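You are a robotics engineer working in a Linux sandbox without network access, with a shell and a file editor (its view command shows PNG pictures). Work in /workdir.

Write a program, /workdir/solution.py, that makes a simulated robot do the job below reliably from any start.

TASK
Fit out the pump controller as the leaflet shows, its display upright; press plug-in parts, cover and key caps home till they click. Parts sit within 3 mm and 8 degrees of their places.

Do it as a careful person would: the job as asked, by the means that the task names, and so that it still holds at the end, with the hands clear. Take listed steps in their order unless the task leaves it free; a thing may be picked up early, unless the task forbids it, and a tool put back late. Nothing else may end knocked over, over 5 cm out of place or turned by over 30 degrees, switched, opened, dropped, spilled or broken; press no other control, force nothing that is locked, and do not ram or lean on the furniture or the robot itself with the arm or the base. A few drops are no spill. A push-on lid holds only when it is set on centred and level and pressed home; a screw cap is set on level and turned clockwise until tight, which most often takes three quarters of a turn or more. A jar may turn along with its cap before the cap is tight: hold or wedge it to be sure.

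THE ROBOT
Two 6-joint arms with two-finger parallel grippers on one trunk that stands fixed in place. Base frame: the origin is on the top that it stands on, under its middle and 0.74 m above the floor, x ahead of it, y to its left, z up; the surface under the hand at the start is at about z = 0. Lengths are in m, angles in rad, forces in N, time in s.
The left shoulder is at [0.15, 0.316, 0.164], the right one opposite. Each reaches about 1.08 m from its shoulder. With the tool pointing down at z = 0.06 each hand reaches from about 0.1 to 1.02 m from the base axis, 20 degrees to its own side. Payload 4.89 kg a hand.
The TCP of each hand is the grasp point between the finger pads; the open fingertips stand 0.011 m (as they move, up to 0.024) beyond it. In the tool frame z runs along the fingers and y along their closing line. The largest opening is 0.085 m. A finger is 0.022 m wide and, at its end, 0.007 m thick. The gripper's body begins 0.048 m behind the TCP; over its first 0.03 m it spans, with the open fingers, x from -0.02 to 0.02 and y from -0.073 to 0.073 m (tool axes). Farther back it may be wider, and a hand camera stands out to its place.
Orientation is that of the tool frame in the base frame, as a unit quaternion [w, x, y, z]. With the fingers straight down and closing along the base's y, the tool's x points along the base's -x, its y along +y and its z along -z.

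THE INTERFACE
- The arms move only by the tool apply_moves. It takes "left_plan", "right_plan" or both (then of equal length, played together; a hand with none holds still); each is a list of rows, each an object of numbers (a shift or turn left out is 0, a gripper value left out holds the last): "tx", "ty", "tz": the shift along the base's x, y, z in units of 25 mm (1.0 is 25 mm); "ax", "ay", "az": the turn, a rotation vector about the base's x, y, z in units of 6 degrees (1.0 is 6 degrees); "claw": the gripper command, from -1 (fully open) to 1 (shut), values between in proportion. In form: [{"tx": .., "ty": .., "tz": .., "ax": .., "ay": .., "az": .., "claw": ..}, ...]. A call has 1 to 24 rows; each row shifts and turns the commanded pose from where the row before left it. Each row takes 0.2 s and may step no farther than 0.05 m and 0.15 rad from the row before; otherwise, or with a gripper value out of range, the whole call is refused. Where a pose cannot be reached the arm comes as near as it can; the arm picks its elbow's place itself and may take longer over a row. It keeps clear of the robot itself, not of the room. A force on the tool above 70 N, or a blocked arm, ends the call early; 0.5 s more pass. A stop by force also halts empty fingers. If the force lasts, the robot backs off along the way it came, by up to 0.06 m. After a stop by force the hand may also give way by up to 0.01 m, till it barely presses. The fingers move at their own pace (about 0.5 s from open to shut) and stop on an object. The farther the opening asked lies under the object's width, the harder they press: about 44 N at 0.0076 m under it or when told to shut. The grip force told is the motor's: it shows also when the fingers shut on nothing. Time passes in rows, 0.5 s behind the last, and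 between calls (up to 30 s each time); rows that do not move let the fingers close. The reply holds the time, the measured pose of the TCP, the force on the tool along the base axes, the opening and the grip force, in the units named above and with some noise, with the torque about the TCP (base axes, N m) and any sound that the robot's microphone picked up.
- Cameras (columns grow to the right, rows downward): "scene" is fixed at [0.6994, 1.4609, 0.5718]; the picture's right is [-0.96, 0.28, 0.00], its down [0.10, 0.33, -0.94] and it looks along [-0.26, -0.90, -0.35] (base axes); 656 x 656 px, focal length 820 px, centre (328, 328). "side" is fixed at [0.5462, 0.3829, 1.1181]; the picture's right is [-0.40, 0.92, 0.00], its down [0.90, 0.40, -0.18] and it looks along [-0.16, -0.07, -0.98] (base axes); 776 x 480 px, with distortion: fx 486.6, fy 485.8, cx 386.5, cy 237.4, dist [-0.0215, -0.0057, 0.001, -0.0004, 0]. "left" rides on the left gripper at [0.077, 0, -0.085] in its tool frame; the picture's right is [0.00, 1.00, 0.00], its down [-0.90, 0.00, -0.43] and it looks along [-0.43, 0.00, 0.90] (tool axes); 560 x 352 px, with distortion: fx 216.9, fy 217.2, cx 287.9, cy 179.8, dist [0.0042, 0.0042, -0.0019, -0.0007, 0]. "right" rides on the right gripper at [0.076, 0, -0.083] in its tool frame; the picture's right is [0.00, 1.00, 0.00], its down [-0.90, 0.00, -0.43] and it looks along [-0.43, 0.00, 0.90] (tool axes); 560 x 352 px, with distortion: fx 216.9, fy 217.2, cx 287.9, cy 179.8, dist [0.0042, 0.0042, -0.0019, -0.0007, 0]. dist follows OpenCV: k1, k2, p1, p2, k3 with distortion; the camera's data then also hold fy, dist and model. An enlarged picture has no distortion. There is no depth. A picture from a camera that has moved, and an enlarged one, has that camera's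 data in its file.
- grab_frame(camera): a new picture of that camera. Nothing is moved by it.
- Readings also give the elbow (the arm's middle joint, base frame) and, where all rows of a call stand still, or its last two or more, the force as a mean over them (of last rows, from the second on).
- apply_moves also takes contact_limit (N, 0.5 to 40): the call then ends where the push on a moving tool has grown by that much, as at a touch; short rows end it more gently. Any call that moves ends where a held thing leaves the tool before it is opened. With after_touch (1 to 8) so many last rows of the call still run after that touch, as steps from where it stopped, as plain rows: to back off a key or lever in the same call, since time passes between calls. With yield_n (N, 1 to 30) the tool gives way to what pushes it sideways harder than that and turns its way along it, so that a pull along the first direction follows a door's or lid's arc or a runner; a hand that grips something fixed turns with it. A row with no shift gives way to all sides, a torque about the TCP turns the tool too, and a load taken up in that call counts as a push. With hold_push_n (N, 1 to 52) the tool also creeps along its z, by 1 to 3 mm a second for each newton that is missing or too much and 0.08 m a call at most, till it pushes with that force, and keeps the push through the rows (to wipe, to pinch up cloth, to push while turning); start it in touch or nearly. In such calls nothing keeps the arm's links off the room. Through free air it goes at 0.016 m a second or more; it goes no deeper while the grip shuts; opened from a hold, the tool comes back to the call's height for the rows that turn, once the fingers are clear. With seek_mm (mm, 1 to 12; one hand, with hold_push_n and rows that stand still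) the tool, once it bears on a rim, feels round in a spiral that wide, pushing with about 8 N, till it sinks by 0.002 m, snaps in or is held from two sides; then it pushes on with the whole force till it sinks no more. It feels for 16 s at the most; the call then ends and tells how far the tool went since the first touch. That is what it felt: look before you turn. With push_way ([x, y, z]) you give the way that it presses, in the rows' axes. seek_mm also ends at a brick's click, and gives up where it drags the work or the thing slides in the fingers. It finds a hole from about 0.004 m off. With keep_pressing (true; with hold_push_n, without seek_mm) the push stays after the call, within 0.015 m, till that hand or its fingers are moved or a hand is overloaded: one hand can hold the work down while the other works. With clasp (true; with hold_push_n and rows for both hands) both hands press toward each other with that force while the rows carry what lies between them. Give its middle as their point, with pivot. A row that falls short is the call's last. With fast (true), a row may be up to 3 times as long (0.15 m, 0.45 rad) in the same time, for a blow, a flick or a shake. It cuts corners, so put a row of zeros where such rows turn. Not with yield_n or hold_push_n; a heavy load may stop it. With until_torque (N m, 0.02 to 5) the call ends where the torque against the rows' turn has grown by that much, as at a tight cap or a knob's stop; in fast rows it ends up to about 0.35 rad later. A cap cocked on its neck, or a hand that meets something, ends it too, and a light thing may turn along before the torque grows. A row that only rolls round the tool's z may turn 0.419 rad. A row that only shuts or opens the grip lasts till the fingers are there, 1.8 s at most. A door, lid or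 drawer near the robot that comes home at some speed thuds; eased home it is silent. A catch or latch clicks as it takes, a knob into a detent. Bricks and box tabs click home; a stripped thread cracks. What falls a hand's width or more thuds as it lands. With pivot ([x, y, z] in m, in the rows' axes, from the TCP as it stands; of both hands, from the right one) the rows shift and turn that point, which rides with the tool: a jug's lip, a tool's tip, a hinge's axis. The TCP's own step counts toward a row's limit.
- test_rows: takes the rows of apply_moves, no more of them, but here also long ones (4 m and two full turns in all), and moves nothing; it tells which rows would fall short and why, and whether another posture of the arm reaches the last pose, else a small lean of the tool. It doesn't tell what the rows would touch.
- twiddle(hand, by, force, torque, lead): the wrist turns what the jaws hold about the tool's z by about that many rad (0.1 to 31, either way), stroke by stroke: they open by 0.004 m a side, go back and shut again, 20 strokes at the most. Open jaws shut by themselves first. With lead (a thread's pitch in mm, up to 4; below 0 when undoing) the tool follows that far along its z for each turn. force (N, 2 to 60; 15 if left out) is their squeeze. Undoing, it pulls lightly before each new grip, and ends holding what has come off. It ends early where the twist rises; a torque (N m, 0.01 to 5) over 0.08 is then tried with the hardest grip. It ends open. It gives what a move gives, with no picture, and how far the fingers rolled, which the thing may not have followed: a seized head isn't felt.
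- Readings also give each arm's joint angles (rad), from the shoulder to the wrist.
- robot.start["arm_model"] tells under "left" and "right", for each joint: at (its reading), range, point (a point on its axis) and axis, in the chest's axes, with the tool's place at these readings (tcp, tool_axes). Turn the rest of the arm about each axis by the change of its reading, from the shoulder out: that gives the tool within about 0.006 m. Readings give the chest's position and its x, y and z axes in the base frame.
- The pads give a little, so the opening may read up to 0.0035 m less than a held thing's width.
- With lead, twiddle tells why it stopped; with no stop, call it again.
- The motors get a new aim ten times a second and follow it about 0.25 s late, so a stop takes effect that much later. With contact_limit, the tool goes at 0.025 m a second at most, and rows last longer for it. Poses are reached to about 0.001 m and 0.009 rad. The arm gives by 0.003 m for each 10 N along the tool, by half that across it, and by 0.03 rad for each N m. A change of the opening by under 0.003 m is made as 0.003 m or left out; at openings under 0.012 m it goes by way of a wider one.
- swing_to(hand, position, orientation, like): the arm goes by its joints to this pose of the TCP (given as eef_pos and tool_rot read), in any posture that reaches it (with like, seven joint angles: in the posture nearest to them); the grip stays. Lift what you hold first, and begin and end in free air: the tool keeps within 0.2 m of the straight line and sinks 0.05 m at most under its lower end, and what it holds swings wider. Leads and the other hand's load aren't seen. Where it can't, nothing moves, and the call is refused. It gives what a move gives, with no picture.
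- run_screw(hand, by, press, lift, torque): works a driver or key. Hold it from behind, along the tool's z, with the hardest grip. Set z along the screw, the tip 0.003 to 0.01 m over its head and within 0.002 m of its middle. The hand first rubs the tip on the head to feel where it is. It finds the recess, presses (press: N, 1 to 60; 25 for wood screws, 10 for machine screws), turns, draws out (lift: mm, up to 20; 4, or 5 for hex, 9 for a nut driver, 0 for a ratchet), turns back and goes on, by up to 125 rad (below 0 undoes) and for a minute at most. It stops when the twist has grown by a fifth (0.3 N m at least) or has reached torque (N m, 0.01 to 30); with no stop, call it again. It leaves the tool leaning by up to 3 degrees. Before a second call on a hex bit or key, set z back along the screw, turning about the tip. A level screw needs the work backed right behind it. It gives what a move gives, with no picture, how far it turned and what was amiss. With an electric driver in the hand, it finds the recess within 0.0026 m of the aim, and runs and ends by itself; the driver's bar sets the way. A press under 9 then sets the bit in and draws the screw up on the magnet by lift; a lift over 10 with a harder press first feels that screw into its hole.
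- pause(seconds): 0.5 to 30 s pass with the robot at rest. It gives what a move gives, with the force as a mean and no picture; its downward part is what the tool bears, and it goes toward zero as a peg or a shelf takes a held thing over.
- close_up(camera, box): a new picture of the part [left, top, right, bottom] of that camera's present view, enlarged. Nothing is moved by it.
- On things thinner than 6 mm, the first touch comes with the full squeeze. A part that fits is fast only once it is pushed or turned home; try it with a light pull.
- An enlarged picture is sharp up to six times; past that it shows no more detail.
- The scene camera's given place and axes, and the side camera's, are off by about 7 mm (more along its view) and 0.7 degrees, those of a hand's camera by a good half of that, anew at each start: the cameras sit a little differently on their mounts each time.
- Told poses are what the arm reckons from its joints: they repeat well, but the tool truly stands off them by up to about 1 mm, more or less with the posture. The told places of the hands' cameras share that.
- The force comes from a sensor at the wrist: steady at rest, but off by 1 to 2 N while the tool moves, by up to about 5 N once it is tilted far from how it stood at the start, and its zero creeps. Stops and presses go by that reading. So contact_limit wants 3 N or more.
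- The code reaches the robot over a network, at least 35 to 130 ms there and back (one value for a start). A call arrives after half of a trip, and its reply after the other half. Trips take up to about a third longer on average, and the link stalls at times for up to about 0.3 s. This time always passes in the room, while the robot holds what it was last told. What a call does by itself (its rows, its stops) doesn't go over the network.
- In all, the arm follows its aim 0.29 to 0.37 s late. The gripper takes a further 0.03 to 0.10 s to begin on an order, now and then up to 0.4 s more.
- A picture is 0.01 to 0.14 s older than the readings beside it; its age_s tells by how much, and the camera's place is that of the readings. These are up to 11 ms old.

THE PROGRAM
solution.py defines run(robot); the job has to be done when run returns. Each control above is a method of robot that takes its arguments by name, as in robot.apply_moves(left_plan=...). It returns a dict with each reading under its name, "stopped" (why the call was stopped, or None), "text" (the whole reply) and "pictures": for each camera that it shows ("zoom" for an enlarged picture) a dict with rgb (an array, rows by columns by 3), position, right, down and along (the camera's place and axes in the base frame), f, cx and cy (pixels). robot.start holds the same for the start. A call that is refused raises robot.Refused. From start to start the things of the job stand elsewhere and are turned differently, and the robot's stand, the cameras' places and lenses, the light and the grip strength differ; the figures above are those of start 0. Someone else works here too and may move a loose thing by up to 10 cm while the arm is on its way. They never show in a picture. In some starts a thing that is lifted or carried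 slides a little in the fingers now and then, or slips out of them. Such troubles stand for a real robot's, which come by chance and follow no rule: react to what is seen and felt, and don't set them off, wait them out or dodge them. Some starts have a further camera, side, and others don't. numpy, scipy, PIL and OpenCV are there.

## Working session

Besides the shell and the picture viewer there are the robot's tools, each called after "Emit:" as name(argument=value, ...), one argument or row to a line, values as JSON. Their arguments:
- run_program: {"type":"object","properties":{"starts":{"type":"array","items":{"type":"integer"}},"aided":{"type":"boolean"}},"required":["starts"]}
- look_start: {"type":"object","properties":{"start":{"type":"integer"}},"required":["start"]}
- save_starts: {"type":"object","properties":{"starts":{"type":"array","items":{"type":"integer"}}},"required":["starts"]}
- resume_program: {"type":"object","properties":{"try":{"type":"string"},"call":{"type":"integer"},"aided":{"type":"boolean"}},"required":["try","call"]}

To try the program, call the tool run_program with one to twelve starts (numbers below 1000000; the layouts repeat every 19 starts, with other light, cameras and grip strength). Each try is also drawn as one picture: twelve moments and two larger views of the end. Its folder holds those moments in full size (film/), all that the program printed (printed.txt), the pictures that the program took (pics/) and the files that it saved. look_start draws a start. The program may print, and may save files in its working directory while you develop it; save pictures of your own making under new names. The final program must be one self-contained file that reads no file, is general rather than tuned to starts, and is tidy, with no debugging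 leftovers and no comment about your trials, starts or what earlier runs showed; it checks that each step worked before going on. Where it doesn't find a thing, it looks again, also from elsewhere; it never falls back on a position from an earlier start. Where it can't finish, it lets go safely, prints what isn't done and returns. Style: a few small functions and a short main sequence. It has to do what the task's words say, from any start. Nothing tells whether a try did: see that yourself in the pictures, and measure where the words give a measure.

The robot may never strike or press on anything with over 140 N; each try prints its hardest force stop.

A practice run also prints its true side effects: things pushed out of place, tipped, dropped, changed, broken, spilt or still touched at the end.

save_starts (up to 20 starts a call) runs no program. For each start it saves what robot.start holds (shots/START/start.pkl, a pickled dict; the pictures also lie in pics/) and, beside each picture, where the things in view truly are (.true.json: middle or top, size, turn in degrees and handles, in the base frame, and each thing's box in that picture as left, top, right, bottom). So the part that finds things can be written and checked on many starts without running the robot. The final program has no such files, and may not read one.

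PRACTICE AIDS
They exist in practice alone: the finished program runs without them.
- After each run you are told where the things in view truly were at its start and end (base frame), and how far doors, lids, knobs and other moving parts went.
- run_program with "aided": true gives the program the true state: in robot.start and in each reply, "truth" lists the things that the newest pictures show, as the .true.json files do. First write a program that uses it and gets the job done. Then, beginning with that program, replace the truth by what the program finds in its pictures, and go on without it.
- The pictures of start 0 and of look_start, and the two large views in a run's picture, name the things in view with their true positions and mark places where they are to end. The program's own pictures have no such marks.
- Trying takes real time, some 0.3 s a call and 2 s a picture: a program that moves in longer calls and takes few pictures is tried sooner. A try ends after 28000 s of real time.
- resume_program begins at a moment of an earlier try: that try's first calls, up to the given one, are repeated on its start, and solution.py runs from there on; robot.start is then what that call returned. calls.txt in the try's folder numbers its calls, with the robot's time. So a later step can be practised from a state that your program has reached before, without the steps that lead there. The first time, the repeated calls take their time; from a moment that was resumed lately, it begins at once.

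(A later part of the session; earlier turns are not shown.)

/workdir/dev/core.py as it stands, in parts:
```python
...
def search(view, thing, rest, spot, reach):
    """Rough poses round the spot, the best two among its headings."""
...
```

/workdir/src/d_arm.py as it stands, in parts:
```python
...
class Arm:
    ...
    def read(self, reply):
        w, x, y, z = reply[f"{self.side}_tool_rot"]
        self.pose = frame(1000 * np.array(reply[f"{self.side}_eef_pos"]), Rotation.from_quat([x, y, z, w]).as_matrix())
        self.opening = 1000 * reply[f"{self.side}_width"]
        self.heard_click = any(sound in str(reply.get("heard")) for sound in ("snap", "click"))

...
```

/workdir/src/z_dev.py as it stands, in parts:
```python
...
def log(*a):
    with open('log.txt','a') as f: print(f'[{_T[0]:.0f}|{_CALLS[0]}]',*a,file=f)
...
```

Emit:
run_program(
  starts=[200,201,202,203,204,205,206,207,208,209,210,211],
)

```text
start 200: the program ran to its end; ended at 1682 s after 1168 calls; force stops 0; side effects: none; picture: runs/034_start200/film.png
truly, at the start (base frame, m): white capacitor middle [0.277, 0.323, 0.028], turned 60.0 degrees; green terminal plug middle [0.64, 0.281, 0.007], turned 146.0 degrees; orange terminal plug middle [0.427, 0.409, 0.007], turned 109.0 degrees; grey terminal plug middle [0.476, 0.347, 0.007], turned -32.0 degrees; black relay middle [0.703, 0.339, 0.007], turned 75.0 degrees; purple flow module middle [0.483, 0.588, 0.006], turned -102.0 degrees; blue relay middle [0.736, 0.396, 0.007], turned -40.0 degrees; red fuse middle [0.5, 0.166, 0.006], turned 24.0 degrees; yellow fuse middle [0.69, 0.46, 0.006], turned 85.0 degrees; display module middle [0.329, 0.283, 0.017], turned 32.0 degrees; controller cover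 middle [0.31, -0.082, 0.027], turned -37.0 degrees; red key cap middle [0.324, 0.065, 0.006], turned -80.0 degrees; yellow key cap middle [0.388, 0.371, 0.006], turned -119.0 degrees; white key cap middle [0.121, 0.12, 0.006], turned -14.0 degrees; black key cap middle [0.42, 0.072, 0.006], turned -61.0 degrees; controller housing middle [0.412, 0.235, 0.03], turned -135.0 degrees
truly, at the end (base frame, m): white capacitor middle [0.406, 0.23, 0.048], turned 30.0 degrees; green terminal plug middle [0.477, 0.256, 0.036], turned 46.0 degrees; orange terminal plug middle [0.453, 0.279, 0.036], turned 45.0 degrees; grey terminal plug middle [0.431, 0.3, 0.036], turned -135.0 degrees; black relay middle [0.453, 0.233, 0.038], turned 46.0 degrees; purple flow module middle [0.431, 0.255, 0.035], turned -134.0 degrees; blue relay middle [0.408, 0.277, 0.035], turned 46.0 degrees; red fuse middle [0.434, 0.203, 0.034], turned -134.0 degrees; yellow fuse middle [0.38, 0.258, 0.034], turned 46.0 degrees; display module middle [0.387, 0.176, 0.038], turned -134.0 degrees; controller cover middle [0.406, 0.23, 0.055], turned -134.0 degrees; red key cap middle [0.367, 0.238, 0.057], turned 76.0 degrees; yellow key cap middle [0.355, 0.225, 0.057], turned 47.0 degrees; white key cap middle [0.342, 0.212, 0.057], turned -3.0 degrees; black key cap middle [0.33, 0.199, 0.057], turned -91.0 degrees; controller housing middle [0.411, 0.235, 0.03], turned -134.0 degrees
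grey plug: it does not lie as expected
end 1681.5 1168 189

start 201: the program ran to its end; ended at 1627 s after 1127 calls; force stops 0; side effects: none; picture: runs/034_start201/film.png
truly, at the start (base frame, m): white capacitor middle [0.242, 0.237, 0.028], turned 112.0 degrees; green terminal plug middle [0.535, 0.553, 0.007], turned 38.0 degrees; orange terminal plug middle [0.377, 0.364, 0.007], turned -122.0 degrees; grey terminal plug middle [0.443, 0.075, 0.007], turned -40.0 degrees; black relay middle [0.714, 0.374, 0.007], turned -76.0 degrees; purple flow module middle [0.58, 0.235, 0.006], turned -107.0 degrees; blue relay middle [0.57, 0.179, 0.007], turned 66.0 degrees; red fuse middle [0.595, 0.546, 0.006], turned 59.0 degrees; yellow fuse middle [0.467, 0.434, 0.006], turned 78.0 degrees; display module middle [0.475, 0.116, 0.017], turned 113.0 degrees; controller cover middle [0.353, -0.08, 0.027], turned 128.0 degrees; red key cap middle [0.125, 0.169, 0.006], turned -101.0 degrees; yellow key cap middle [0.341, 0.072, 0.006], turned -27.0 degrees; white key cap middle [0.151, 0.264, 0.006], turned 24.0 degrees; black key cap middle [0.388, 0.041, 0.006], turned -132.0 degrees; controller leaflet middle [0.685, 0.093, 0.133], turned -135.0 degrees
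truly, at the end (base frame, m): white capacitor middle [0.406, 0.23, 0.048], turned 112.0 degrees; green terminal plug middle [0.478, 0.255, 0.036], turned -135.0 degrees; orange terminal plug middle [0.454, 0.278, 0.036], turned 45.0 degrees; grey terminal plug middle [0.432, 0.3, 0.036], turned 46.0 degrees; black relay middle [0.453, 0.233, 0.038], turned 45.0 degrees; purple flow module middle [0.431, 0.254, 0.035], turned 46.0 degrees; blue relay middle [0.409, 0.276, 0.035], turned 45.0 degrees; red fuse middle [0.434, 0.202, 0.034], turned -135.0 degrees; yellow fuse middle [0.38, 0.259, 0.034], turned 45.0 degrees; display module middle [0.387, 0.176, 0.038], turned -135.0 degrees; controller cover middle [0.406, 0.23, 0.055], turned -135.0 degrees; red key cap middle [0.367, 0.239, 0.057], turned -17.0 degrees; yellow key cap middle [0.355, 0.226, 0.057], turned -109.0 degrees; white key cap middle [0.342, 0.213, 0.057], turned 148.0 degrees; black key cap middle [0.329, 0.2, 0.057], turned 36.0 degrees; controller housing middle [0.411, 0.235, 0.03], turned -135.0 degrees
yellow key cap: the fingers missed it
end 1627.4 1127 146

start 202: the program ran to its end; ended at 1919 s after 1320 calls; force stops 0; side effects: none; picture: runs/034_start202/film.png
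truly, at the start (base frame, m): white capacitor middle [0.388, 0.065, 0.028], turned -145.0 degrees; green terminal plug middle [0.307, 0.376, 0.007], turned -117.0 degrees; orange terminal plug middle [0.486, 0.126, 0.007], turned 79.0 degrees; grey terminal plug middle [0.428, 0.013, 0.007], turned 8.0 degrees; black relay middle [0.235, 0.342, 0.007], turned -138.0 degrees; purple flow module middle [0.311, 0.477, 0.006], turned -38.0 degrees; blue relay middle [0.598, 0.205, 0.007], turned -22.0 degrees; red fuse middle [0.469, 0.552, 0.006], turned -143.0 degrees; yellow fuse middle [0.242, 0.245, 0.006], turned 2.0 degrees; display module middle [0.531, 0.18, 0.017], turned -134.0 degrees; controller cover middle [0.295, -0.06, 0.027], turned 39.0 degrees; red key cap middle [0.45, 0.078, 0.006], turned 67.0 degrees; yellow key cap middle [0.311, 0.304, 0.006], turned 10.0 degrees; white key cap middle [0.128, 0.024, 0.006], turned 142.0 degrees; black key cap middle [0.134, -0.036, 0.006], turned 90.0 degrees; black parts holder middle [0.566, 0.389, 0.007], turned -135.0 degrees
truly, at the end (base frame, m): white capacitor middle [0.407, 0.23, 0.048], turned -128.0 degrees; green terminal plug middle [0.479, 0.255, 0.036], turned 45.0 degrees; orange terminal plug middle [0.455, 0.278, 0.036], turned 44.0 degrees; grey terminal plug middle [0.433, 0.3, 0.036], turned 44.0 degrees; black relay middle [0.454, 0.233, 0.038], turned -135.0 degrees; purple flow module middle [0.432, 0.255, 0.035], turned 45.0 degrees; blue relay middle [0.41, 0.277, 0.035], turned 45.0 degrees; red fuse middle [0.435, 0.202, 0.034], turned -135.0 degrees; yellow fuse middle [0.381, 0.259, 0.034], turned -135.0 degrees; display module middle [0.387, 0.176, 0.038], turned -135.0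 degrees; controller cover middle [0.407, 0.23, 0.055], turned -135.0 degrees; red key cap middle [0.368, 0.239, 0.057], turned -95.0 degrees; yellow key cap middle [0.355, 0.226, 0.057], turned -87.0 degrees; white key cap middle [0.343, 0.214, 0.057], turned -144.0 degrees; black key cap middle [0.33, 0.201, 0.057], turned -95.0 degrees; controller housing middle [0.412, 0.235, 0.03], turned -135.0 degrees
yellow fuse: stopped in row 17 (left hand): the held thing left the tool; the commanded pose is now the measured one
red fuse: stopped in row 9 (left hand): the held thing left the tool; the commanded pose is now the measured one
red fuse: stopped in row 13 (left hand): the held thing left the tool; the commanded pose is now the measured one
yellow key cap: it does not lie as expected
end 1918.5 1320 255

start 203: the program ran to its end; ended at 1796 s after 1194 calls; force stops 0; side effects: none; picture: runs/034_start203/film.png
truly, at the start (base frame, m): white capacitor middle [0.071, 0.089, 0.028], turned -172.0 degrees; green terminal plug middle [0.35, 0.438, 0.007], turned -168.0 degrees; orange terminal plug middle [0.654, 0.28, 0.007], turned 77.0 degrees; grey terminal plug middle [0.525, 0.142, 0.007], turned -20.0 degrees; black relay middle [0.289, 0.35, 0.007], turned -52.0 degrees; purple flow module middle [0.403, 0.016, 0.006], turned 136.0 degrees; blue relay middle [0.587, 0.522, 0.007], turned -65.0 degrees; red fuse middle [0.206, 0.336, 0.006], turned 89.0 degrees; yellow fuse middle [0.387, 0.399, 0.006], turned 118.0 degrees; display module middle [0.229, 0.245, 0.017], turned -57.0 degrees; controller cover middle [0.294, -0.087, 0.027], turned 148.0 degrees; red key cap middle [0.176, 0.274, 0.006], turned -43.0 degrees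; yellow key cap middle [0.314, 0.296, 0.006], turned -134.0 degrees; white key cap middle [-0.023, 0.071, 0.006], turned 49.0 degrees; black key cap middle [0.122, -0.127, 0.006], turned -79.0 degrees; controller leaflet middle [0.659, 0.068, 0.133], turned -131.0 degrees
truly, at the end (base frame, m): white capacitor middle [0.371, 0.195, 0.048], turned 102.0 degrees; green terminal plug middle [0.442, 0.219, 0.036], turned -135.0 degrees; orange terminal plug middle [0.419, 0.242, 0.036], turned 46.0 degrees; grey terminal plug middle [0.397, 0.264, 0.036], turned -134.0 degrees; black relay middle [0.417, 0.197, 0.038], turned -134.0 degrees; blue relay middle [0.374, 0.241, 0.035], turned -135.0 degrees; red fuse middle [0.399, 0.167, 0.033], turned -134.0 degrees; yellow fuse middle [0.345, 0.223, 0.033], turned -135.0 degrees; display module middle [0.351, 0.14, 0.038], turned -135.0 degrees; controller cover middle [0.371, 0.194, 0.055], turned -135.0 degrees; red key cap middle [0.332, 0.203, 0.057], turned 15.0 degrees; yellow key cap middle [0.319, 0.191, 0.057], turned 159.0 degrees; white key cap middle [0.306, 0.178, 0.057], turned 106.0 degrees; black key cap middle [0.294, 0.165, 0.057], turned -27.0 degrees; controller housing middle [0.376, 0.2, 0.03], turned -135.0 degrees; grey parts holder middle [0.177, 0.057, 0.007], turned -135.0 degrees
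end 1796.5 1194 301

start 204: the program ran to its end; ended at 1828 s after 1288 calls; force stops 0; side effects: none; picture: runs/034_start204/film.png
truly, at the start (base frame, m): white capacitor middle [0.348, 0.046, 0.028], turned 168.0 degrees; green terminal plug middle [0.682, 0.459, 0.007], turned -175.0 degrees; orange terminal plug middle [0.617, 0.512, 0.007], turned -45.0 degrees; grey terminal plug middle [0.55, 0.23, 0.007], turned 32.0 degrees; black relay middle [0.448, 0.47, 0.007], turned 177.0 degrees; purple flow module middle [0.429, 0.404, 0.006], turned 78.0 degrees; blue relay middle [0.366, 0.52, 0.007], turned -47.0 degrees; red fuse middle [0.318, 0.365, 0.006], turned 33.0 degrees; yellow fuse middle [0.378, 0.377, 0.006], turned 131.0 degrees; display module middle [0.088, -0.039, 0.017], turned -149.0 degrees; controller cover middle [0.426, -0.082, 0.027], turned -179.0 degrees; red key cap middle [0.42, 0.111, 0.006], turned -141.0 degrees; yellow key cap middle [0.217, 0.358, 0.006], turned 31.0 degrees; white key cap middle [0.042, 0.16, 0.006], turned -89.0 degrees; black key cap middle [0.186, 0.202, 0.006], turned 44.0 degrees; controller housing middle [0.412, 0.235, 0.03], turned -135.0 degrees
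truly, at the end (base frame, m): white capacitor middle [0.406, 0.229, 0.048], turned -167.0 degrees; green terminal plug middle [0.478, 0.254, 0.036], turned 45.0 degrees; orange terminal plug middle [0.454, 0.277, 0.036], turned -136.0 degrees; grey terminal plug middle [0.432, 0.3, 0.036], turned -135.0 degrees; black relay middle [0.453, 0.232, 0.038], turned -135.0 degrees; purple flow module middle [0.431, 0.254, 0.035], turned 46.0 degrees; blue relay middle [0.409, 0.276, 0.035], turned -135.0 degrees; red fuse middle [0.434, 0.202, 0.034], turned -135.0 degrees; yellow fuse middle [0.38, 0.259, 0.033], turned -135.0 degrees; display module middle [0.387, 0.176, 0.038], turned -135.0 degrees; controller cover middle [0.406, 0.23, 0.055], turned -135.0 degrees; red key cap middle [0.367, 0.239, 0.057], turned 169.0 degrees; yellow key cap middle [0.355, 0.226, 0.057], turned 46.0 degrees; white key cap middle [0.342, 0.213, 0.057], turned 64.0 degrees; black key cap middle [0.329, 0.201, 0.057], turned -29.0 degrees; controller housing middle [0.412, 0.235, 0.03], turned -135.0 degrees
flow module: it does not lie as expected
yellow key cap: stopped in row 11 (left hand): the held thing left the tool; the commanded pose is now the measured one
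red key cap: stopped in row 24 (left hand): the held thing left the tool; the commanded pose is now the measured one
red key cap: stopped in row 10 (left hand): the held thing left the tool; the commanded pose is now the measured one
end 1828.3 1288 218

start 205: the program ran to its end; ended at 1598 s after 1156 calls; force stops 0; side effects: none; picture: runs/034_start205/film.png
truly, at the start (base frame, m): white capacitor middle [0.23, 0.23, 0.028], turned 175.0 degrees; green terminal plug middle [0.407, 0.543, 0.007], turned -52.0 degrees; orange terminal plug middle [0.514, 0.315, 0.007], turned 22.0 degrees; grey terminal plug middle [0.618, 0.254, 0.007], turned 53.0 degrees; black relay middle [0.665, 0.508, 0.007], turned -96.0 degrees; purple flow module middle [0.293, 0.342, 0.006], turned 5.0 degrees; blue relay middle [0.722, 0.447, 0.007], turned -149.0 degrees; red fuse middle [0.659, 0.303, 0.006], turned 41.0 degrees; yellow fuse middle [0.232, 0.36, 0.006], turned -69.0 degrees; display module middle [0.516, 0.152, 0.017], turned 85.0 degrees; controller cover middle [0.338, -0.123, 0.027], turned -18.0 degrees; red key cap middle [0.152, 0.171, 0.006], turned -137.0 degrees; yellow key cap middle [0.412, 0.045, 0.006], turned -34.0 degrees; white key cap middle [0.251, 0.294, 0.006], turned -53.0 degrees; black key cap middle [0.182, -0.032, 0.006], turned 140.0 degrees; black parts holder middle [0.566, 0.389, 0.007], turned -135.0 degrees
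truly, at the end (base frame, m): white capacitor middle [0.406, 0.23, 0.048], turned 175.0 degrees; green terminal plug middle [0.477, 0.255, 0.036], turned 45.0 degrees; orange terminal plug middle [0.454, 0.278, 0.036], turned 45.0 degrees; grey terminal plug middle [0.432, 0.3, 0.036], turned 45.0 degrees; black relay middle [0.453, 0.233, 0.038], turned 45.0 degrees; purple flow module middle [0.431, 0.255, 0.035], turned 46.0 degrees; blue relay middle [0.409, 0.276, 0.035], turned -135.0 degrees; red fuse middle [0.434, 0.202, 0.034], turned 46.0 degrees; yellow fuse middle [0.38, 0.259, 0.034], turned 45.0 degrees; display module middle [0.386, 0.176, 0.038], turned -135.0 degrees; controller cover middle [0.406, 0.23, 0.055], turned -135.0 degrees; red key cap middle [0.367, 0.239, 0.057], turned 3.0 degrees; yellow key cap middle [0.354, 0.226, 0.057], turned -61.0 degrees; white key cap middle [0.342, 0.213, 0.057], turned -86.0 degrees; black key cap middle [0.329, 0.201, 0.057], turned 180.0 degrees; controller housing middle [0.411, 0.235, 0.03], turned -135.0 degrees
display: stopped in row 2 (left hand): the held thing left the tool; the commanded pose is now the measured one
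white key cap: stopped in row 2 (left hand): the held thing left the tool; the commanded pose is now the measured one
end 1597.7 1156 174

start 206: the program ran to its end; ended at 1755 s after 1207 calls; force stops 0; side effects: none; picture: runs/034_start206/film.png
truly, at the start (base frame, m): white capacitor middle [0.359, 0.053, 0.028], turned 93.0 degrees; green terminal plug middle [0.583, 0.212, 0.007], turned 146.0 degrees; orange terminal plug middle [0.689, 0.322, 0.007], turned -76.0 degrees; grey terminal plug middle [0.468, 0.097, 0.007], turned 105.0 degrees; black relay middle [0.431, 0.434, 0.007], turned -48.0 degrees; purple flow module middle [0.614, 0.26, 0.006], turned -88.0 degrees; blue relay middle [0.46, 0.155, 0.007], turned 108.0 degrees; red fuse middle [0.354, 0.427, 0.006], turned -137.0 degrees; yellow fuse middle [0.312, 0.305, 0.006], turned 10.0 degrees; display module middle [0.182, 0.163, 0.018], turned -41.0 degrees; controller cover middle [0.265, -0.068, 0.027], turned -155.0 degrees; red key cap middle [0.243, 0.268, 0.006], turned -16.0 degrees; yellow key cap middle [0.514, 0.174, 0.006], turned -115.0 degrees; white key cap middle [0.088, 0.139, 0.006], turned -127.0 degrees; black key cap middle [0.223, 0.222, 0.006], turned -57.0 degrees; controller leaflet middle [0.642, 0.06, 0.133], turned -136.0 degrees
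truly, at the end (base frame, m): white capacitor middle [0.406, 0.23, 0.048], turned 116.0 degrees; green terminal plug middle [0.478, 0.255, 0.036], turned 46.0 degrees; orange terminal plug middle [0.454, 0.278, 0.036], turned 46.0 degrees; grey terminal plug middle [0.432, 0.3, 0.036], turned 46.0 degrees; black relay middle [0.453, 0.233, 0.038], turned -134.0 degrees; purple flow module middle [0.431, 0.255, 0.035], turned 46.0 degrees; blue relay middle [0.409, 0.276, 0.035], turned 45.0 degrees; red fuse middle [0.434, 0.202, 0.034], turned -134.0 degrees; yellow fuse middle [0.38, 0.258, 0.033], turned 46.0 degrees; display module middle [0.388, 0.176, 0.038], turned -134.0 degrees; controller cover middle [0.406, 0.23, 0.055], turned -134.0 degrees; red key cap middle [0.367, 0.238, 0.057], turned -161.0 degrees; yellow key cap middle [0.355, 0.225, 0.057], turned 135.0 degrees; white key cap middle [0.342, 0.213, 0.057], turned -26.0 degrees; black key cap middle [0.33, 0.2, 0.057], turned -79.0 degrees; controller housing middle [0.412, 0.235, 0.03], turned -134.0 degrees
end 1755.3 1207 186

start 207: the program ran to its end; ended at 1559 s after 1103 calls; force stops 0; side effects: none; picture: runs/034_start207/film.png
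truly, at the start (base frame, m): white capacitor middle [0.229, 0.284, 0.028], turned -139.0 degrees; green terminal plug middle [0.615, 0.532, 0.007], turned -86.0 degrees; orange terminal plug middle [0.612, 0.272, 0.007], turned -73.0 degrees; grey terminal plug middle [0.358, 0.466, 0.007], turned -173.0 degrees; black relay middle [0.397, 0.504, 0.007], turned -70.0 degrees; purple flow module middle [0.556, 0.198, 0.006], turned -6.0 degrees; blue relay middle [0.502, 0.114, 0.007], turned 107.0 degrees; red fuse middle [0.248, 0.235, 0.006], turned -30.0 degrees; yellow fuse middle [0.671, 0.302, 0.006], turned -33.0 degrees; display module middle [0.379, 0.38, 0.017], turned -172.0 degrees; controller cover middle [0.38, -0.055, 0.027], turned 51.0 degrees; red key cap middle [0.23, 0.376, 0.006], turned 27.0 degrees; yellow key cap middle [0.332, 0.297, 0.006], turned 38.0 degrees; white key cap middle [0.437, 0.112, 0.006], turned -86.0 degrees; black key cap middle [0.079, 0.269, 0.006], turned 19.0 degrees; controller leaflet middle [0.685, 0.093, 0.133], turned -135.0 degrees
truly, at the end (base frame, m): white capacitor middle [0.406, 0.23, 0.048], turned 177.0 degrees; green terminal plug middle [0.477, 0.255, 0.036], turned -135.0 degrees; orange terminal plug middle [0.454, 0.278, 0.036], turned 45.0 degrees; grey terminal plug middle [0.432, 0.3, 0.036], turned -135.0 degrees; black relay middle [0.453, 0.233, 0.038], turned -135.0 degrees; purple flow module middle [0.431, 0.254, 0.035], turned 45.0 degrees; blue relay middle [0.409, 0.276, 0.035], turned 45.0 degrees; red fuse middle [0.434, 0.202, 0.034], turned 45.0 degrees; yellow fuse middle [0.38, 0.259, 0.034], turned 44.0 degrees; display module middle [0.386, 0.176, 0.038], turned -135.0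 degrees; controller cover middle [0.406, 0.23, 0.055], turned -135.0 degrees; red key cap middle [0.367, 0.239, 0.057], turned -103.0 degrees; yellow key cap middle [0.354, 0.226, 0.057], turned 5.0 degrees; white key cap middle [0.342, 0.214, 0.057], turned -106.0 degrees; black key cap middle [0.329, 0.201, 0.057], turned 160.0 degrees; controller housing middle [0.411, 0.235, 0.03], turned -135.0 degrees
yellow key cap: stopped in row 2 (left hand): the held thing left the tool; the commanded pose is now the measured one
yellow key cap: stopped in row 2 (left hand): the held thing left the tool; the commanded pose is now the measured one
end 1558.5 1103 169

start 208: the program ran to its end; ended at 1561 s after 1056 calls; force stops 0; side effects: none; picture: runs/034_start208/film.png
truly, at the start (base frame, m): white capacitor middle [0.383, 0.062, 0.028], turned 148.0 degrees; green terminal plug middle [0.556, 0.234, 0.007], turned -54.0 degrees; orange terminal plug middle [0.246, 0.305, 0.007], turned 61.0 degrees; grey terminal plug middle [0.544, 0.154, 0.007], turned -39.0 degrees; black relay middle [0.672, 0.499, 0.007], turned -173.0 degrees; purple flow module middle [0.738, 0.33, 0.006], turned -108.0 degrees; blue relay middle [0.618, 0.279, 0.007], turned -118.0 degrees; red fuse middle [0.417, 0.44, 0.006], turned -43.0 degrees; yellow fuse middle [0.705, 0.422, 0.006], turned 162.0 degrees; display module middle [0.43, 0.09, 0.017], turned 148.0 degrees; controller cover middle [0.339, -0.134, 0.027], turned -78.0 degrees; red key cap middle [0.085, 0.056, 0.006], turned 128.0 degrees; yellow key cap middle [0.173, 0.219, 0.006], turned 126.0 degrees; white key cap middle [0.131, 0.131, 0.006], turned 41.0 degrees; black key cap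 middle [0.283, 0.25, 0.006], turned 55.0 degrees; controller leaflet middle [0.679, 0.075, 0.133], turned -132.0 degrees
truly, at the end (base frame, m): white capacitor middle [0.407, 0.23, 0.048], turned 161.0 degrees; green terminal plug middle [0.479, 0.254, 0.036], turned 44.0 degrees; orange terminal plug middle [0.456, 0.278, 0.036], turned -136.0 degrees; grey terminal plug middle [0.434, 0.3, 0.036], turned 44.0 degrees; black relay middle [0.453, 0.232, 0.038], turned -135.0 degrees; purple flow module middle [0.432, 0.255, 0.035], turned 44.0 degrees; blue relay middle [0.41, 0.277, 0.035], turned -136.0 degrees; red fuse middle [0.434, 0.202, 0.034], turned -136.0 degrees; yellow fuse middle [0.381, 0.259, 0.034], turned 44.0 degrees; display module middle [0.386, 0.177, 0.038], turned -137.0 degrees; controller cover middle [0.407, 0.23, 0.055], turned -136.0 degrees; red key cap middle [0.368, 0.24, 0.057], turned -15.0 degrees; yellow key cap middle [0.355, 0.227, 0.057], turned 14.0 degrees; white key cap middle [0.342, 0.215, 0.057], turned 30.0 degrees; black key cap middle [0.329, 0.202, 0.057], turned -5.0 degrees; controller housing middle [0.412, 0.235, 0.03], turned -136.0 degrees
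end 1560.8 1056 143

start 209: the program ran to its end; ended at 1888 s after 1297 calls; force stops 0; side effects: none; picture: runs/034_start209/film.png
truly, at the start (base frame, m): white capacitor middle [0.253, 0.381, 0.028], turned -47.0 degrees; green terminal plug middle [0.769, 0.396, 0.007], turned 135.0 degrees; orange terminal plug middle [0.466, 0.133, 0.007], turned 178.0 degrees; grey terminal plug middle [0.435, 0.084, 0.007], turned -76.0 degrees; black relay middle [0.521, 0.174, 0.007], turned -114.0 degrees; purple flow module middle [0.264, 0.261, 0.006], turned -29.0 degrees; blue relay middle [0.342, 0.036, 0.007], turned 111.0 degrees; red fuse middle [0.299, 0.34, 0.006], turned 97.0 degrees; yellow fuse middle [0.524, 0.54, 0.006], turned -71.0 degrees; display module middle [0.179, 0.245, 0.017], turned 109.0 degrees; controller cover middle [0.413, -0.12, 0.027], turned -37.0 degrees; red key cap middle [0.061, 0.172, 0.006], turned 121.0 degrees; yellow key cap middle [0.118, -0.066, 0.006], turned -21.0 degrees; white key cap middle [0.321, 0.259, 0.006], turned 138.0 degrees; black key cap middle [0.346, 0.095, 0.006], turned 175.0 degrees; controller leaflet middle [0.678, 0.118, 0.133], turned -132.0 degrees
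truly, at the end (base frame, m): white capacitor middle [0.407, 0.23, 0.048], turned -19.0 degrees; green terminal plug middle [0.479, 0.254, 0.036], turned 46.0 degrees; orange terminal plug middle [0.455, 0.278, 0.036], turned -135.0 degrees; grey terminal plug middle [0.433, 0.3, 0.036], turned -135.0 degrees; black relay middle [0.454, 0.233, 0.038], turned 45.0 degrees; purple flow module middle [0.432, 0.254, 0.035], turned 45.0 degrees; blue relay middle [0.41, 0.277, 0.035], turned -135.0 degrees; red fuse middle [0.435, 0.202, 0.034], turned -135.0 degrees; yellow fuse middle [0.381, 0.259, 0.033], turned 45.0 degrees; display module middle [0.387, 0.176, 0.038], turned -135.0 degrees; controller cover middle [0.407, 0.23, 0.055], turned -135.0 degrees; red key cap middle [0.368, 0.239, 0.057], turned 26.0 degrees; yellow key cap middle [0.356, 0.226, 0.057], turned -28.0 degrees; white key cap middle [0.343, 0.213, 0.057], turned 31.0 degrees; black key cap middle [0.33, 0.201, 0.057], turned -33.0 degrees; controller housing middle [0.413, 0.235, 0.03], turned -135.0 degrees
orange plug: it does not lie as expected
end 1887.7 1297 237

start 210: the program ran to its end; ended at 1601 s after 1143 calls; force stops 0; side effects: none; picture: runs/034_start210/film.png
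truly, at the start (base frame, m): white capacitor middle [0.246, 0.19, 0.028], turned 132.0 degrees; green terminal plug middle [0.397, 0.367, 0.007], turned 19.0 degrees; orange terminal plug middle [0.556, 0.171, 0.007], turned 130.0 degrees; grey terminal plug middle [0.215, 0.254, 0.007], turned 110.0 degrees; black relay middle [0.592, 0.203, 0.007], turned -7.0 degrees; purple flow module middle [0.495, 0.503, 0.006], turned -34.0 degrees; blue relay middle [0.266, 0.352, 0.007], turned 81.0 degrees; red fuse middle [0.37, 0.452, 0.006], turned -41.0 degrees; yellow fuse middle [0.618, 0.281, 0.006], turned -98.0 degrees; display module middle [0.496, 0.129, 0.017], turned 138.0 degrees; controller cover middle [0.313, -0.109, 0.027], turned -127.0 degrees; red key cap middle [0.155, 0.26, 0.006], turned 146.0 degrees; yellow key cap middle [0.395, 0.072, 0.006], turned -167.0 degrees; white key cap middle [0.174, 0.0, 0.017], turned 94.0 degrees; black key cap middle [0.124, 0.292, 0.006], turned -145.0 degrees; controller leaflet middle [0.655, 0.057, 0.133], turned -134.0 degrees
truly, at the end (base frame, m): white capacitor middle [0.406, 0.23, 0.048], turned 139.0 degrees; green terminal plug middle [0.477, 0.255, 0.036], turned 45.0 degrees; orange terminal plug middle [0.454, 0.278, 0.036], turned 45.0 degrees; grey terminal plug middle [0.432, 0.3, 0.036], turned -135.0 degrees; black relay middle [0.452, 0.233, 0.038], turned 46.0 degrees; purple flow module middle [0.431, 0.254, 0.035], turned 45.0 degrees; blue relay middle [0.409, 0.276, 0.035], turned 45.0 degrees; red fuse middle [0.434, 0.202, 0.034], turned 44.0 degrees; yellow fuse middle [0.38, 0.259, 0.034], turned 46.0 degrees; display module middle [0.386, 0.176, 0.038], turned -135.0 degrees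; controller cover middle [0.406, 0.23, 0.055], turned -135.0 degrees; red key cap middle [0.367, 0.239, 0.057], turned -101.0 degrees; yellow key cap middle [0.354, 0.226, 0.057], turned 103.0 degrees; white key cap middle [0.342, 0.214, 0.057], turned -171.0 degrees; black key cap middle [0.329, 0.201, 0.057], turned 151.0 degrees; controller housing middle [0.411, 0.235, 0.03], turned -135.0 degrees
end 1601.4 1143 201

start 211: the program ran to its end; ended at 1803 s after 1210 calls; force stops 0; side effects: none; picture: runs/034_start211/film.png
truly, at the start (base frame, m): white capacitor middle [0.172, -0.304, 0.028], turned -40.0 degrees; green terminal plug middle [0.2, 0.013, 0.007], turned -108.0 degrees; orange terminal plug middle [0.211, -0.159, 0.007], turned -130.0 degrees; grey terminal plug middle [0.54, -0.09, 0.007], turned -55.0 degrees; black relay middle [0.485, -0.194, 0.007], turned -103.0 degrees; purple flow module middle [0.489, -0.373, 0.006], turned 177.0 degrees; blue relay middle [0.375, 0.077, 0.007], turned -1.0 degrees; red fuse middle [0.543, -0.163, 0.006], turned -85.0 degrees; yellow fuse middle [0.211, -0.215, 0.006], turned -57.0 degrees; display module middle [0.504, -0.272, 0.017], turned 134.0 degrees; controller cover middle [0.618, -0.462, 0.027], turned -15.0 degrees; red key cap middle [0.458, -0.41, 0.006], turned -105.0 degrees; yellow key cap middle [0.213, -0.36, 0.006], turned 114.0 degrees; white key cap middle [0.267, -0.318, 0.006], turned -125.0 degrees; black key cap middle [0.249, -0.413, 0.006], turned -167.0 degrees; black parts holder middle [0.375, -0.075, 0.007], turned -90.0 degrees
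truly, at the end (base frame, m): white capacitor middle [0.375, -0.299, 0.048], turned -125.0 degrees; green terminal plug middle [0.408, -0.231, 0.036], turned 90.0 degrees; orange terminal plug middle [0.375, -0.232, 0.036], turned 90.0 degrees; grey terminal plug middle [0.344, -0.232, 0.036], turned -90.0 degrees; black relay middle [0.406, -0.264, 0.038], turned -90.0 degrees; purple flow module middle [0.375, -0.265, 0.035], turned -91.0 degrees; blue relay middle [0.344, -0.265, 0.035], turned 90.0 degrees; red fuse middle [0.414, -0.299, 0.034], turned -90.0 degrees; yellow fuse middle [0.336, -0.298, 0.034], turned -89.0 degrees; display module middle [0.4, -0.352, 0.038], turned -90.0 degrees; controller cover middle [0.375, -0.3, 0.055], turned -90.0 degrees; red key cap middle [0.341, -0.321, 0.057], turned -177.0 degrees; yellow key cap middle [0.341, -0.339, 0.057], turned 6.0 degrees; white key cap middle [0.341, -0.357, 0.057], turned 74.0 degrees; black key cap middle [0.341, -0.375, 0.057], turned -90.0 degrees; controller housing middle [0.375, -0.292, 0.03], turned -90.0 degrees
blue relay: it has slid in the fingers
capacitor: it does not lie as expected
end 1802.3 1210 252
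```

```bash
cd /workdir; cat > dev/odd.py <<'EOF'
import sys,glob,re
for run in sys.argv[1:]:
  for d in sorted(glob.glob(f'/workdir/runs/{int(run):03d}_start*'),key=lambda d:int(d.split('start')[1])):
    L=open(d+'/log.txt').read().splitlines(); out=[]
    snaps=sum('heard: snap' in l for l in L)
    for l in L:
        if 'SURVEY' in l and '[]' not in l: out.append(l.split('] ',1)[1])
        if '] shove' in l: out.append('shove '+' '.join(l.split()[2:5]))
        if 'hold False' in l: out.append('holdFalse '+l.split()[3])
        if re.search(r'locate .* (left|right) True \[\S*\]? ?\[',l) and len(re.findall("'#",l))<2: out.append('1view '+l.split()[0])
        m=re.search(r'proud (#\d+) (\S+)',l)
        if m and (m[2]=='None' or abs(float(m[2]))>1.9): out.append(f'proud {m[1]} {m[2][:5]}')
        if 'hold_push_n' in l and 'heard: snap' not in l and "'hold_push_n': 10" not in l: out.append('noclick '+l.split()[0])
    print(d.split('_')[1],'snaps',snaps,'refused',sum('REFUSED' in l for l in L),'locFalse',sum(bool(re.search('locate .* False',l)) for l in L),'wides',sum('] wide' in l for l in L),out)
EOF
python3 dev/odd.py 29 33 34; grep -A12 "take flow module" runs/034_start203/log.txt | grep "snap\|proud\|DONE" | cut -c1-220
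```

```text
start120 snaps 14 refused 0 locFalse 0 wides 15 []
start121 snaps 14 refused 0 locFalse 0 wides 11 []
start122 snaps 14 refused 0 locFalse 0 wides 7 []
start123 snaps 14 refused 0 locFalse 1 wides 21 []
start124 snaps 14 refused 0 locFalse 1 wides 8 []
start126 snaps 14 refused 0 locFalse 2 wides 15 []
start127 snaps 14 refused 40 locFalse 14 wides 29 ['1view [2621|1408]']
start128 snaps 14 refused 0 locFalse 1 wides 8 ['proud #161 None', 'proud #183 1.962']
start129 snaps 14 refused 1 locFalse 1 wides 10 []
start130 snaps 14 refused 0 locFalse 1 wides 9 []
start131 snaps 14 refused 1 locFalse 2 wides 14 []
start132 snaps 14 refused 0 locFalse 0 wides 7 []
start133 snaps 14 refused 0 locFalse 2 wides 14 []
start134 snaps 14 refused 0 locFalse 2 wides 35 []
start135 snaps 14 refused 4 locFalse 0 wides 7 []
start136 snaps 14 refused 0 locFalse 0 wides 16 []
start137 snaps 14 refused 0 locFalse 6 wides 19 []
start138 snaps 14 refused 0 locFalse 1 wides 12 ['proud #179 None']
start141 snaps 14 refused 0 locFalse 0 wides 7 []
start142 snaps 14 refused 0 locFalse 0 wides 13 []
start144 snaps 14 refused 0 locFalse 0 wides 9 []
start146 snaps 14 refused 0 locFalse 5 wides 27 ["SURVEY missing ['yellow key cap']", 'shove white key cap']
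start153 snaps 14 refused 0 locFalse 4 wides 37 []
start154 snaps 14 refused 4 locFalse 0 wides 10 []
start200 snaps 14 refused 0 locFalse 1 wides 12 []
start201 snaps 14 refused 0 locFalse 1 wides 10 []
start202 snaps 14 refused 8 locFalse 6 wides 18 []
start203 snaps 14 refused 0 locFalse 0 wides 12 ['shove white key cap']
start204 snaps 14 refused 0 locFalse 2 wides 16 []
start205 snaps 14 refused 5 locFalse 0 wides 8 []
start206 snaps 14 refused 0 locFalse 0 wides 8 []
start207 snaps 14 refused 12 locFalse 0 wides 15 []
start208 snaps 14 refused 0 locFalse 0 wides 7 ['noclick [1069|728]']
start209 snaps 14 refused 0 locFalse 1 wides 15 []
start210 snaps 14 refused 0 locFalse 0 wides 18 ['proud #246 2.184']
start211 snaps 14 refused 12 locFalse 1 wides 9 ['proud #174 None']
[642|481]   send {'hold_push_n': 33, 'seek_mm': 3} stopped:  it sank and bears again, or is held from two heard: snap F [-0.8, -0.3, 1.4] part in housing (-34.8,2.6,17.0) +z off=0.5 yaw=179.9 [[0.002, -0.0012, -0.0092]]
[644|485] proud #107 -0.21575200492107882 a=1.00 
[644|485] DONE flow module cpu 70
```

```bash
cd /workdir && grep -B6 -A10 "1069|728" runs/034_start208/log.txt | cut -c1-250; echo; grep -B4 -A14 "has slid" runs/034_start211/log.txt | grep -v identify| cut -c1-250; grep -h REFUSED runs/034_start{202,205,207,211}/log.txt | cut -c1-90 | uniq -f1 -c
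```

```text
[1011|702] DONE display cpu 92
[1020|709] locate cover left True ['#144', '#145'] [0.92, 0.92] (338.0,-134.7,0.0) +z off=0.0 yaw=-77.6 moved [-0.5, -0.7, -0.0] [0.0, -0.0, -0.1]
[1038|720] take cover left #146 a=0.94 seen [-0.1, 0.1, -0.0] [0.0, 0.0, 0.0] width 39.6/40/52 tool (337.2,-133.7,82.0) -z off=0.3 yaw=147.4 held [-0.6, 0.1, -0.8] [-0.2, -0.0, -0.1]
[1042|723] hold True #147 a=0.99 slid [0.1, -0.0, 0.1] [0.1, -0.0, 0.1] w=39.6
[1042|724] housing #148 [0.1, -0.1, 0.0] [0.0, 0.0, 0.1]
[1051|727]   send {'contact_limit': 5} stopped:  the force on the tool changed by as much as  heard: None F [0.4, -0.6, 0.3] part in housing (-0.8,-0.0,32.7) +z off=0.1 yaw=0.2 []
[1069|728]   send {'hold_push_n': 33, 'seek_mm': 3} stopped: None heard: None F [2.3, 2.2, 8.1] part in housing (0.3,-0.5,28.9) +z off=0.9 yaw=-0.8 [[-0.001, -0.0011, -0.0003]]
[1069|729] hold True #149 a=0.99 slid [0.1, -0.1, 0.1] [0.2, -0.0, 0.2] w=39.6
[1079|735]   send {'contact_limit': 5} stopped: the force on the tool changed by as much as w heard: None F [0.4, -0.2, 1.2]  []
[1082|736]   send {'hold_push_n': 45} stopped: None heard: snap F [-11.0, 2.7, 44.2]  []
[1084|739] housing #150 [0.0, -0.0, 0.0] [0.0, 0.0, 0.0]
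[1084|740] proud #151 0.07513174102787445 a=0.75 
[1084|740] DONE cover cpu 97
[1094|747] locate black key cap left True ['#152', '#153'] [0.91, 0.94] (290.7,260.5,6.0) +x off=0.0 yaw=-125.5 moved [15.7, 21.3, -0.0] [0.0, 0.0, -180.0]
[1094|747] seating_plan black key cap left False 0.0s
[1094|749] carrying_plan black key cap left True 5.8s
[1118|759] take black key cap left #154 a=0.90 seen [0.2, -0.3, 0.0] [0.0, -0.0, -0.1] width 25.9/26/38 tool (282.9,248.8,52.2) -z off=0.5 yaw=-35.3 held [-0.1, 0.0, 0.3] [0.4, -0.4, 0.3]

      4 [1035|756] REFUSED left (251.2,439.7,49.9) +x off=35.0 yaw=-86.9
      4 [1706|1176] REFUSED left (218.9,276.0,53.0) -z off=10.0 yaw=-169.2
      4 [716|533] REFUSED left (237.7,362.4,53.7) -z off=20.0 yaw=-158.5
      1 [1332|970] REFUSED left (394.8,430.9,52.0) -x off=44.9 yaw=60.1
      4 [932|684] REFUSED left (228.4,283.7,86.9) -z off=0.0 yaw=-179.9
      4 [932|689] REFUSED left (228.4,283.7,86.9) -z off=0.0 yaw=165.1
      4 [932|694] REFUSED left (228.4,283.7,86.9) -z off=0.0 yaw=-164.9
      4 [965|698] REFUSED right (178.1,-301.3,70.3) -z off=20.0 yaw=-156.0
      4 [1025|730] REFUSED right (89.4,-271.9,70.3) -z off=20.0 yaw=-117.8
      4 [1405|948] REFUSED left (184.0,-326.2,110.0) -z off=0.0 yaw=-110.2
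```

```bash
cd /workdir && grep -n '.\{121,\}' src/[a-f]_*.py
```

```text
src/b_things.py:58:        return max((rest @ twin for rest in self.rests for twin in self.twins), key=lambda rest: rest[2, :3] @ pose[2, :3])
src/b_things.py:163:        holder("black", (144, 152), [(-48, 48, 9.3, 21.4), (0, 48, 9.3, 16.4), (48, 48, 8.3, 12.4), (-48, -6, 10.3, 25.4),
src/b_things.py:164:                                     (0, -6, 6.3, 13.4), (48, -6, 8.3, 18.4), (-30, -56, 19.4, 6.6), (30, -56, 15.4, 6.6)]),
src/b_things.py:165:        holder("grey", (172, 100), [(-38, 24, 25.6, 9.8), (44, 24, 29.8, 29.8)] + [(x, -26, 14, 14) for x in (-66, -22, 22, 66)]),
src/b_things.py:171:MAST = Shape([rod(0, 0, 100, 0, 60), block(0, 0, 140, 60, 60, 105), rod(-76, 0, 76, 90, 110), block(-35, 0, 50, 36, 60, 1000)])
src/c_vision.py:216:        shares = view.share_in_view(thing.shape, pose), isolation(view, thing.shape, pose), colour_share(view, thing, pose)
src/e_bench.py:99:    return [place(holder.pose, floor) for holder in bench.known() for floor, mouth in holder.pockets if all(mouth > foot)]
src/e_bench.py:105:    if abs(pose[2, 2]) > 0.9 and cdist([foot], [(bench.housing.pose @ part.seat)[:3, 3], *pockets_for(bench, part)]).min() < 14:
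src/e_bench.py:114:    """The pose near one of the guesses that suits all the views best, and how well it does; badly if it is impossible."""
src/e_bench.py:116:    scores = [np.mean([likeness(view, part, pose) for view in views]) * max(can_lie(bench, part, pose), 0.7) for pose in poses]
src/e_bench.py:145:    """Look for the things from where the hand is; anywhere: also in odd poses, in pockets and on top of other things."""
src/e_bench.py:153:            places += [(floor + 12 * Z, floor[2]) for floor in pockets_for(bench, thing) if wide.shows(floor[None] + 20 * Z)]
src/e_bench.py:242:    bench.furnishings[0].headings = heading_of(bench.housing.pose) + np.arange(-30, 31, 2.5)  # the leaflet faces the work
src/e_bench.py:263:        sights.sort(key=lambda pair: all(facing(pair[1], part, pose) < 0.5 for pose in (part.pose, part.pose @ part.sign[-1])))
src/e_bench.py:281:    """Measure the part's pose from close by, and that of a holder beside it; tells whether it is still about where it was."""
src/f_job.py:39:        if all(-tool[2, 2] > np.cos(np.radians(STEEPEST)) and place(tool, CAMERA_BODY)[2] > 33 for tool in rests @ grip.hand):
src/f_job.py:49:    """The least gap round the hand: open on its way to that pose along the fingers, and shut to the width from there up."""
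src/f_job.py:101:        rated.append((room + grip.opening / 100 - wrist_strain(arm, part.pose @ grip.hand), room, Plan(grip, part.seat @ twin)))
src/f_job.py:102:    return choose(bench, arm, part, [plan for _, room, plan in sorted(rated, key=itemgetter(0), reverse=True) if room > -2])
src/f_job.py:226:        doubt = 0.02 * norm(place(pose, part.shape.middle) - place(guess, part.shape.middle)) + 0.06 * bool(sunk) + 0.1 * bool(swung)
src/f_job.py:274:    poses = [fit([view], part.shape, shift(z=rise) @ part.pose, np.array([0.15, 0.15, 3, 0.5, 0.5, 0.5]), 2) for rise in (0, 4, 8)]
src/f_job.py:354:    """Put the part on a free place, upright if that can be, or else push it into more room; tells whether a hand could."""
```

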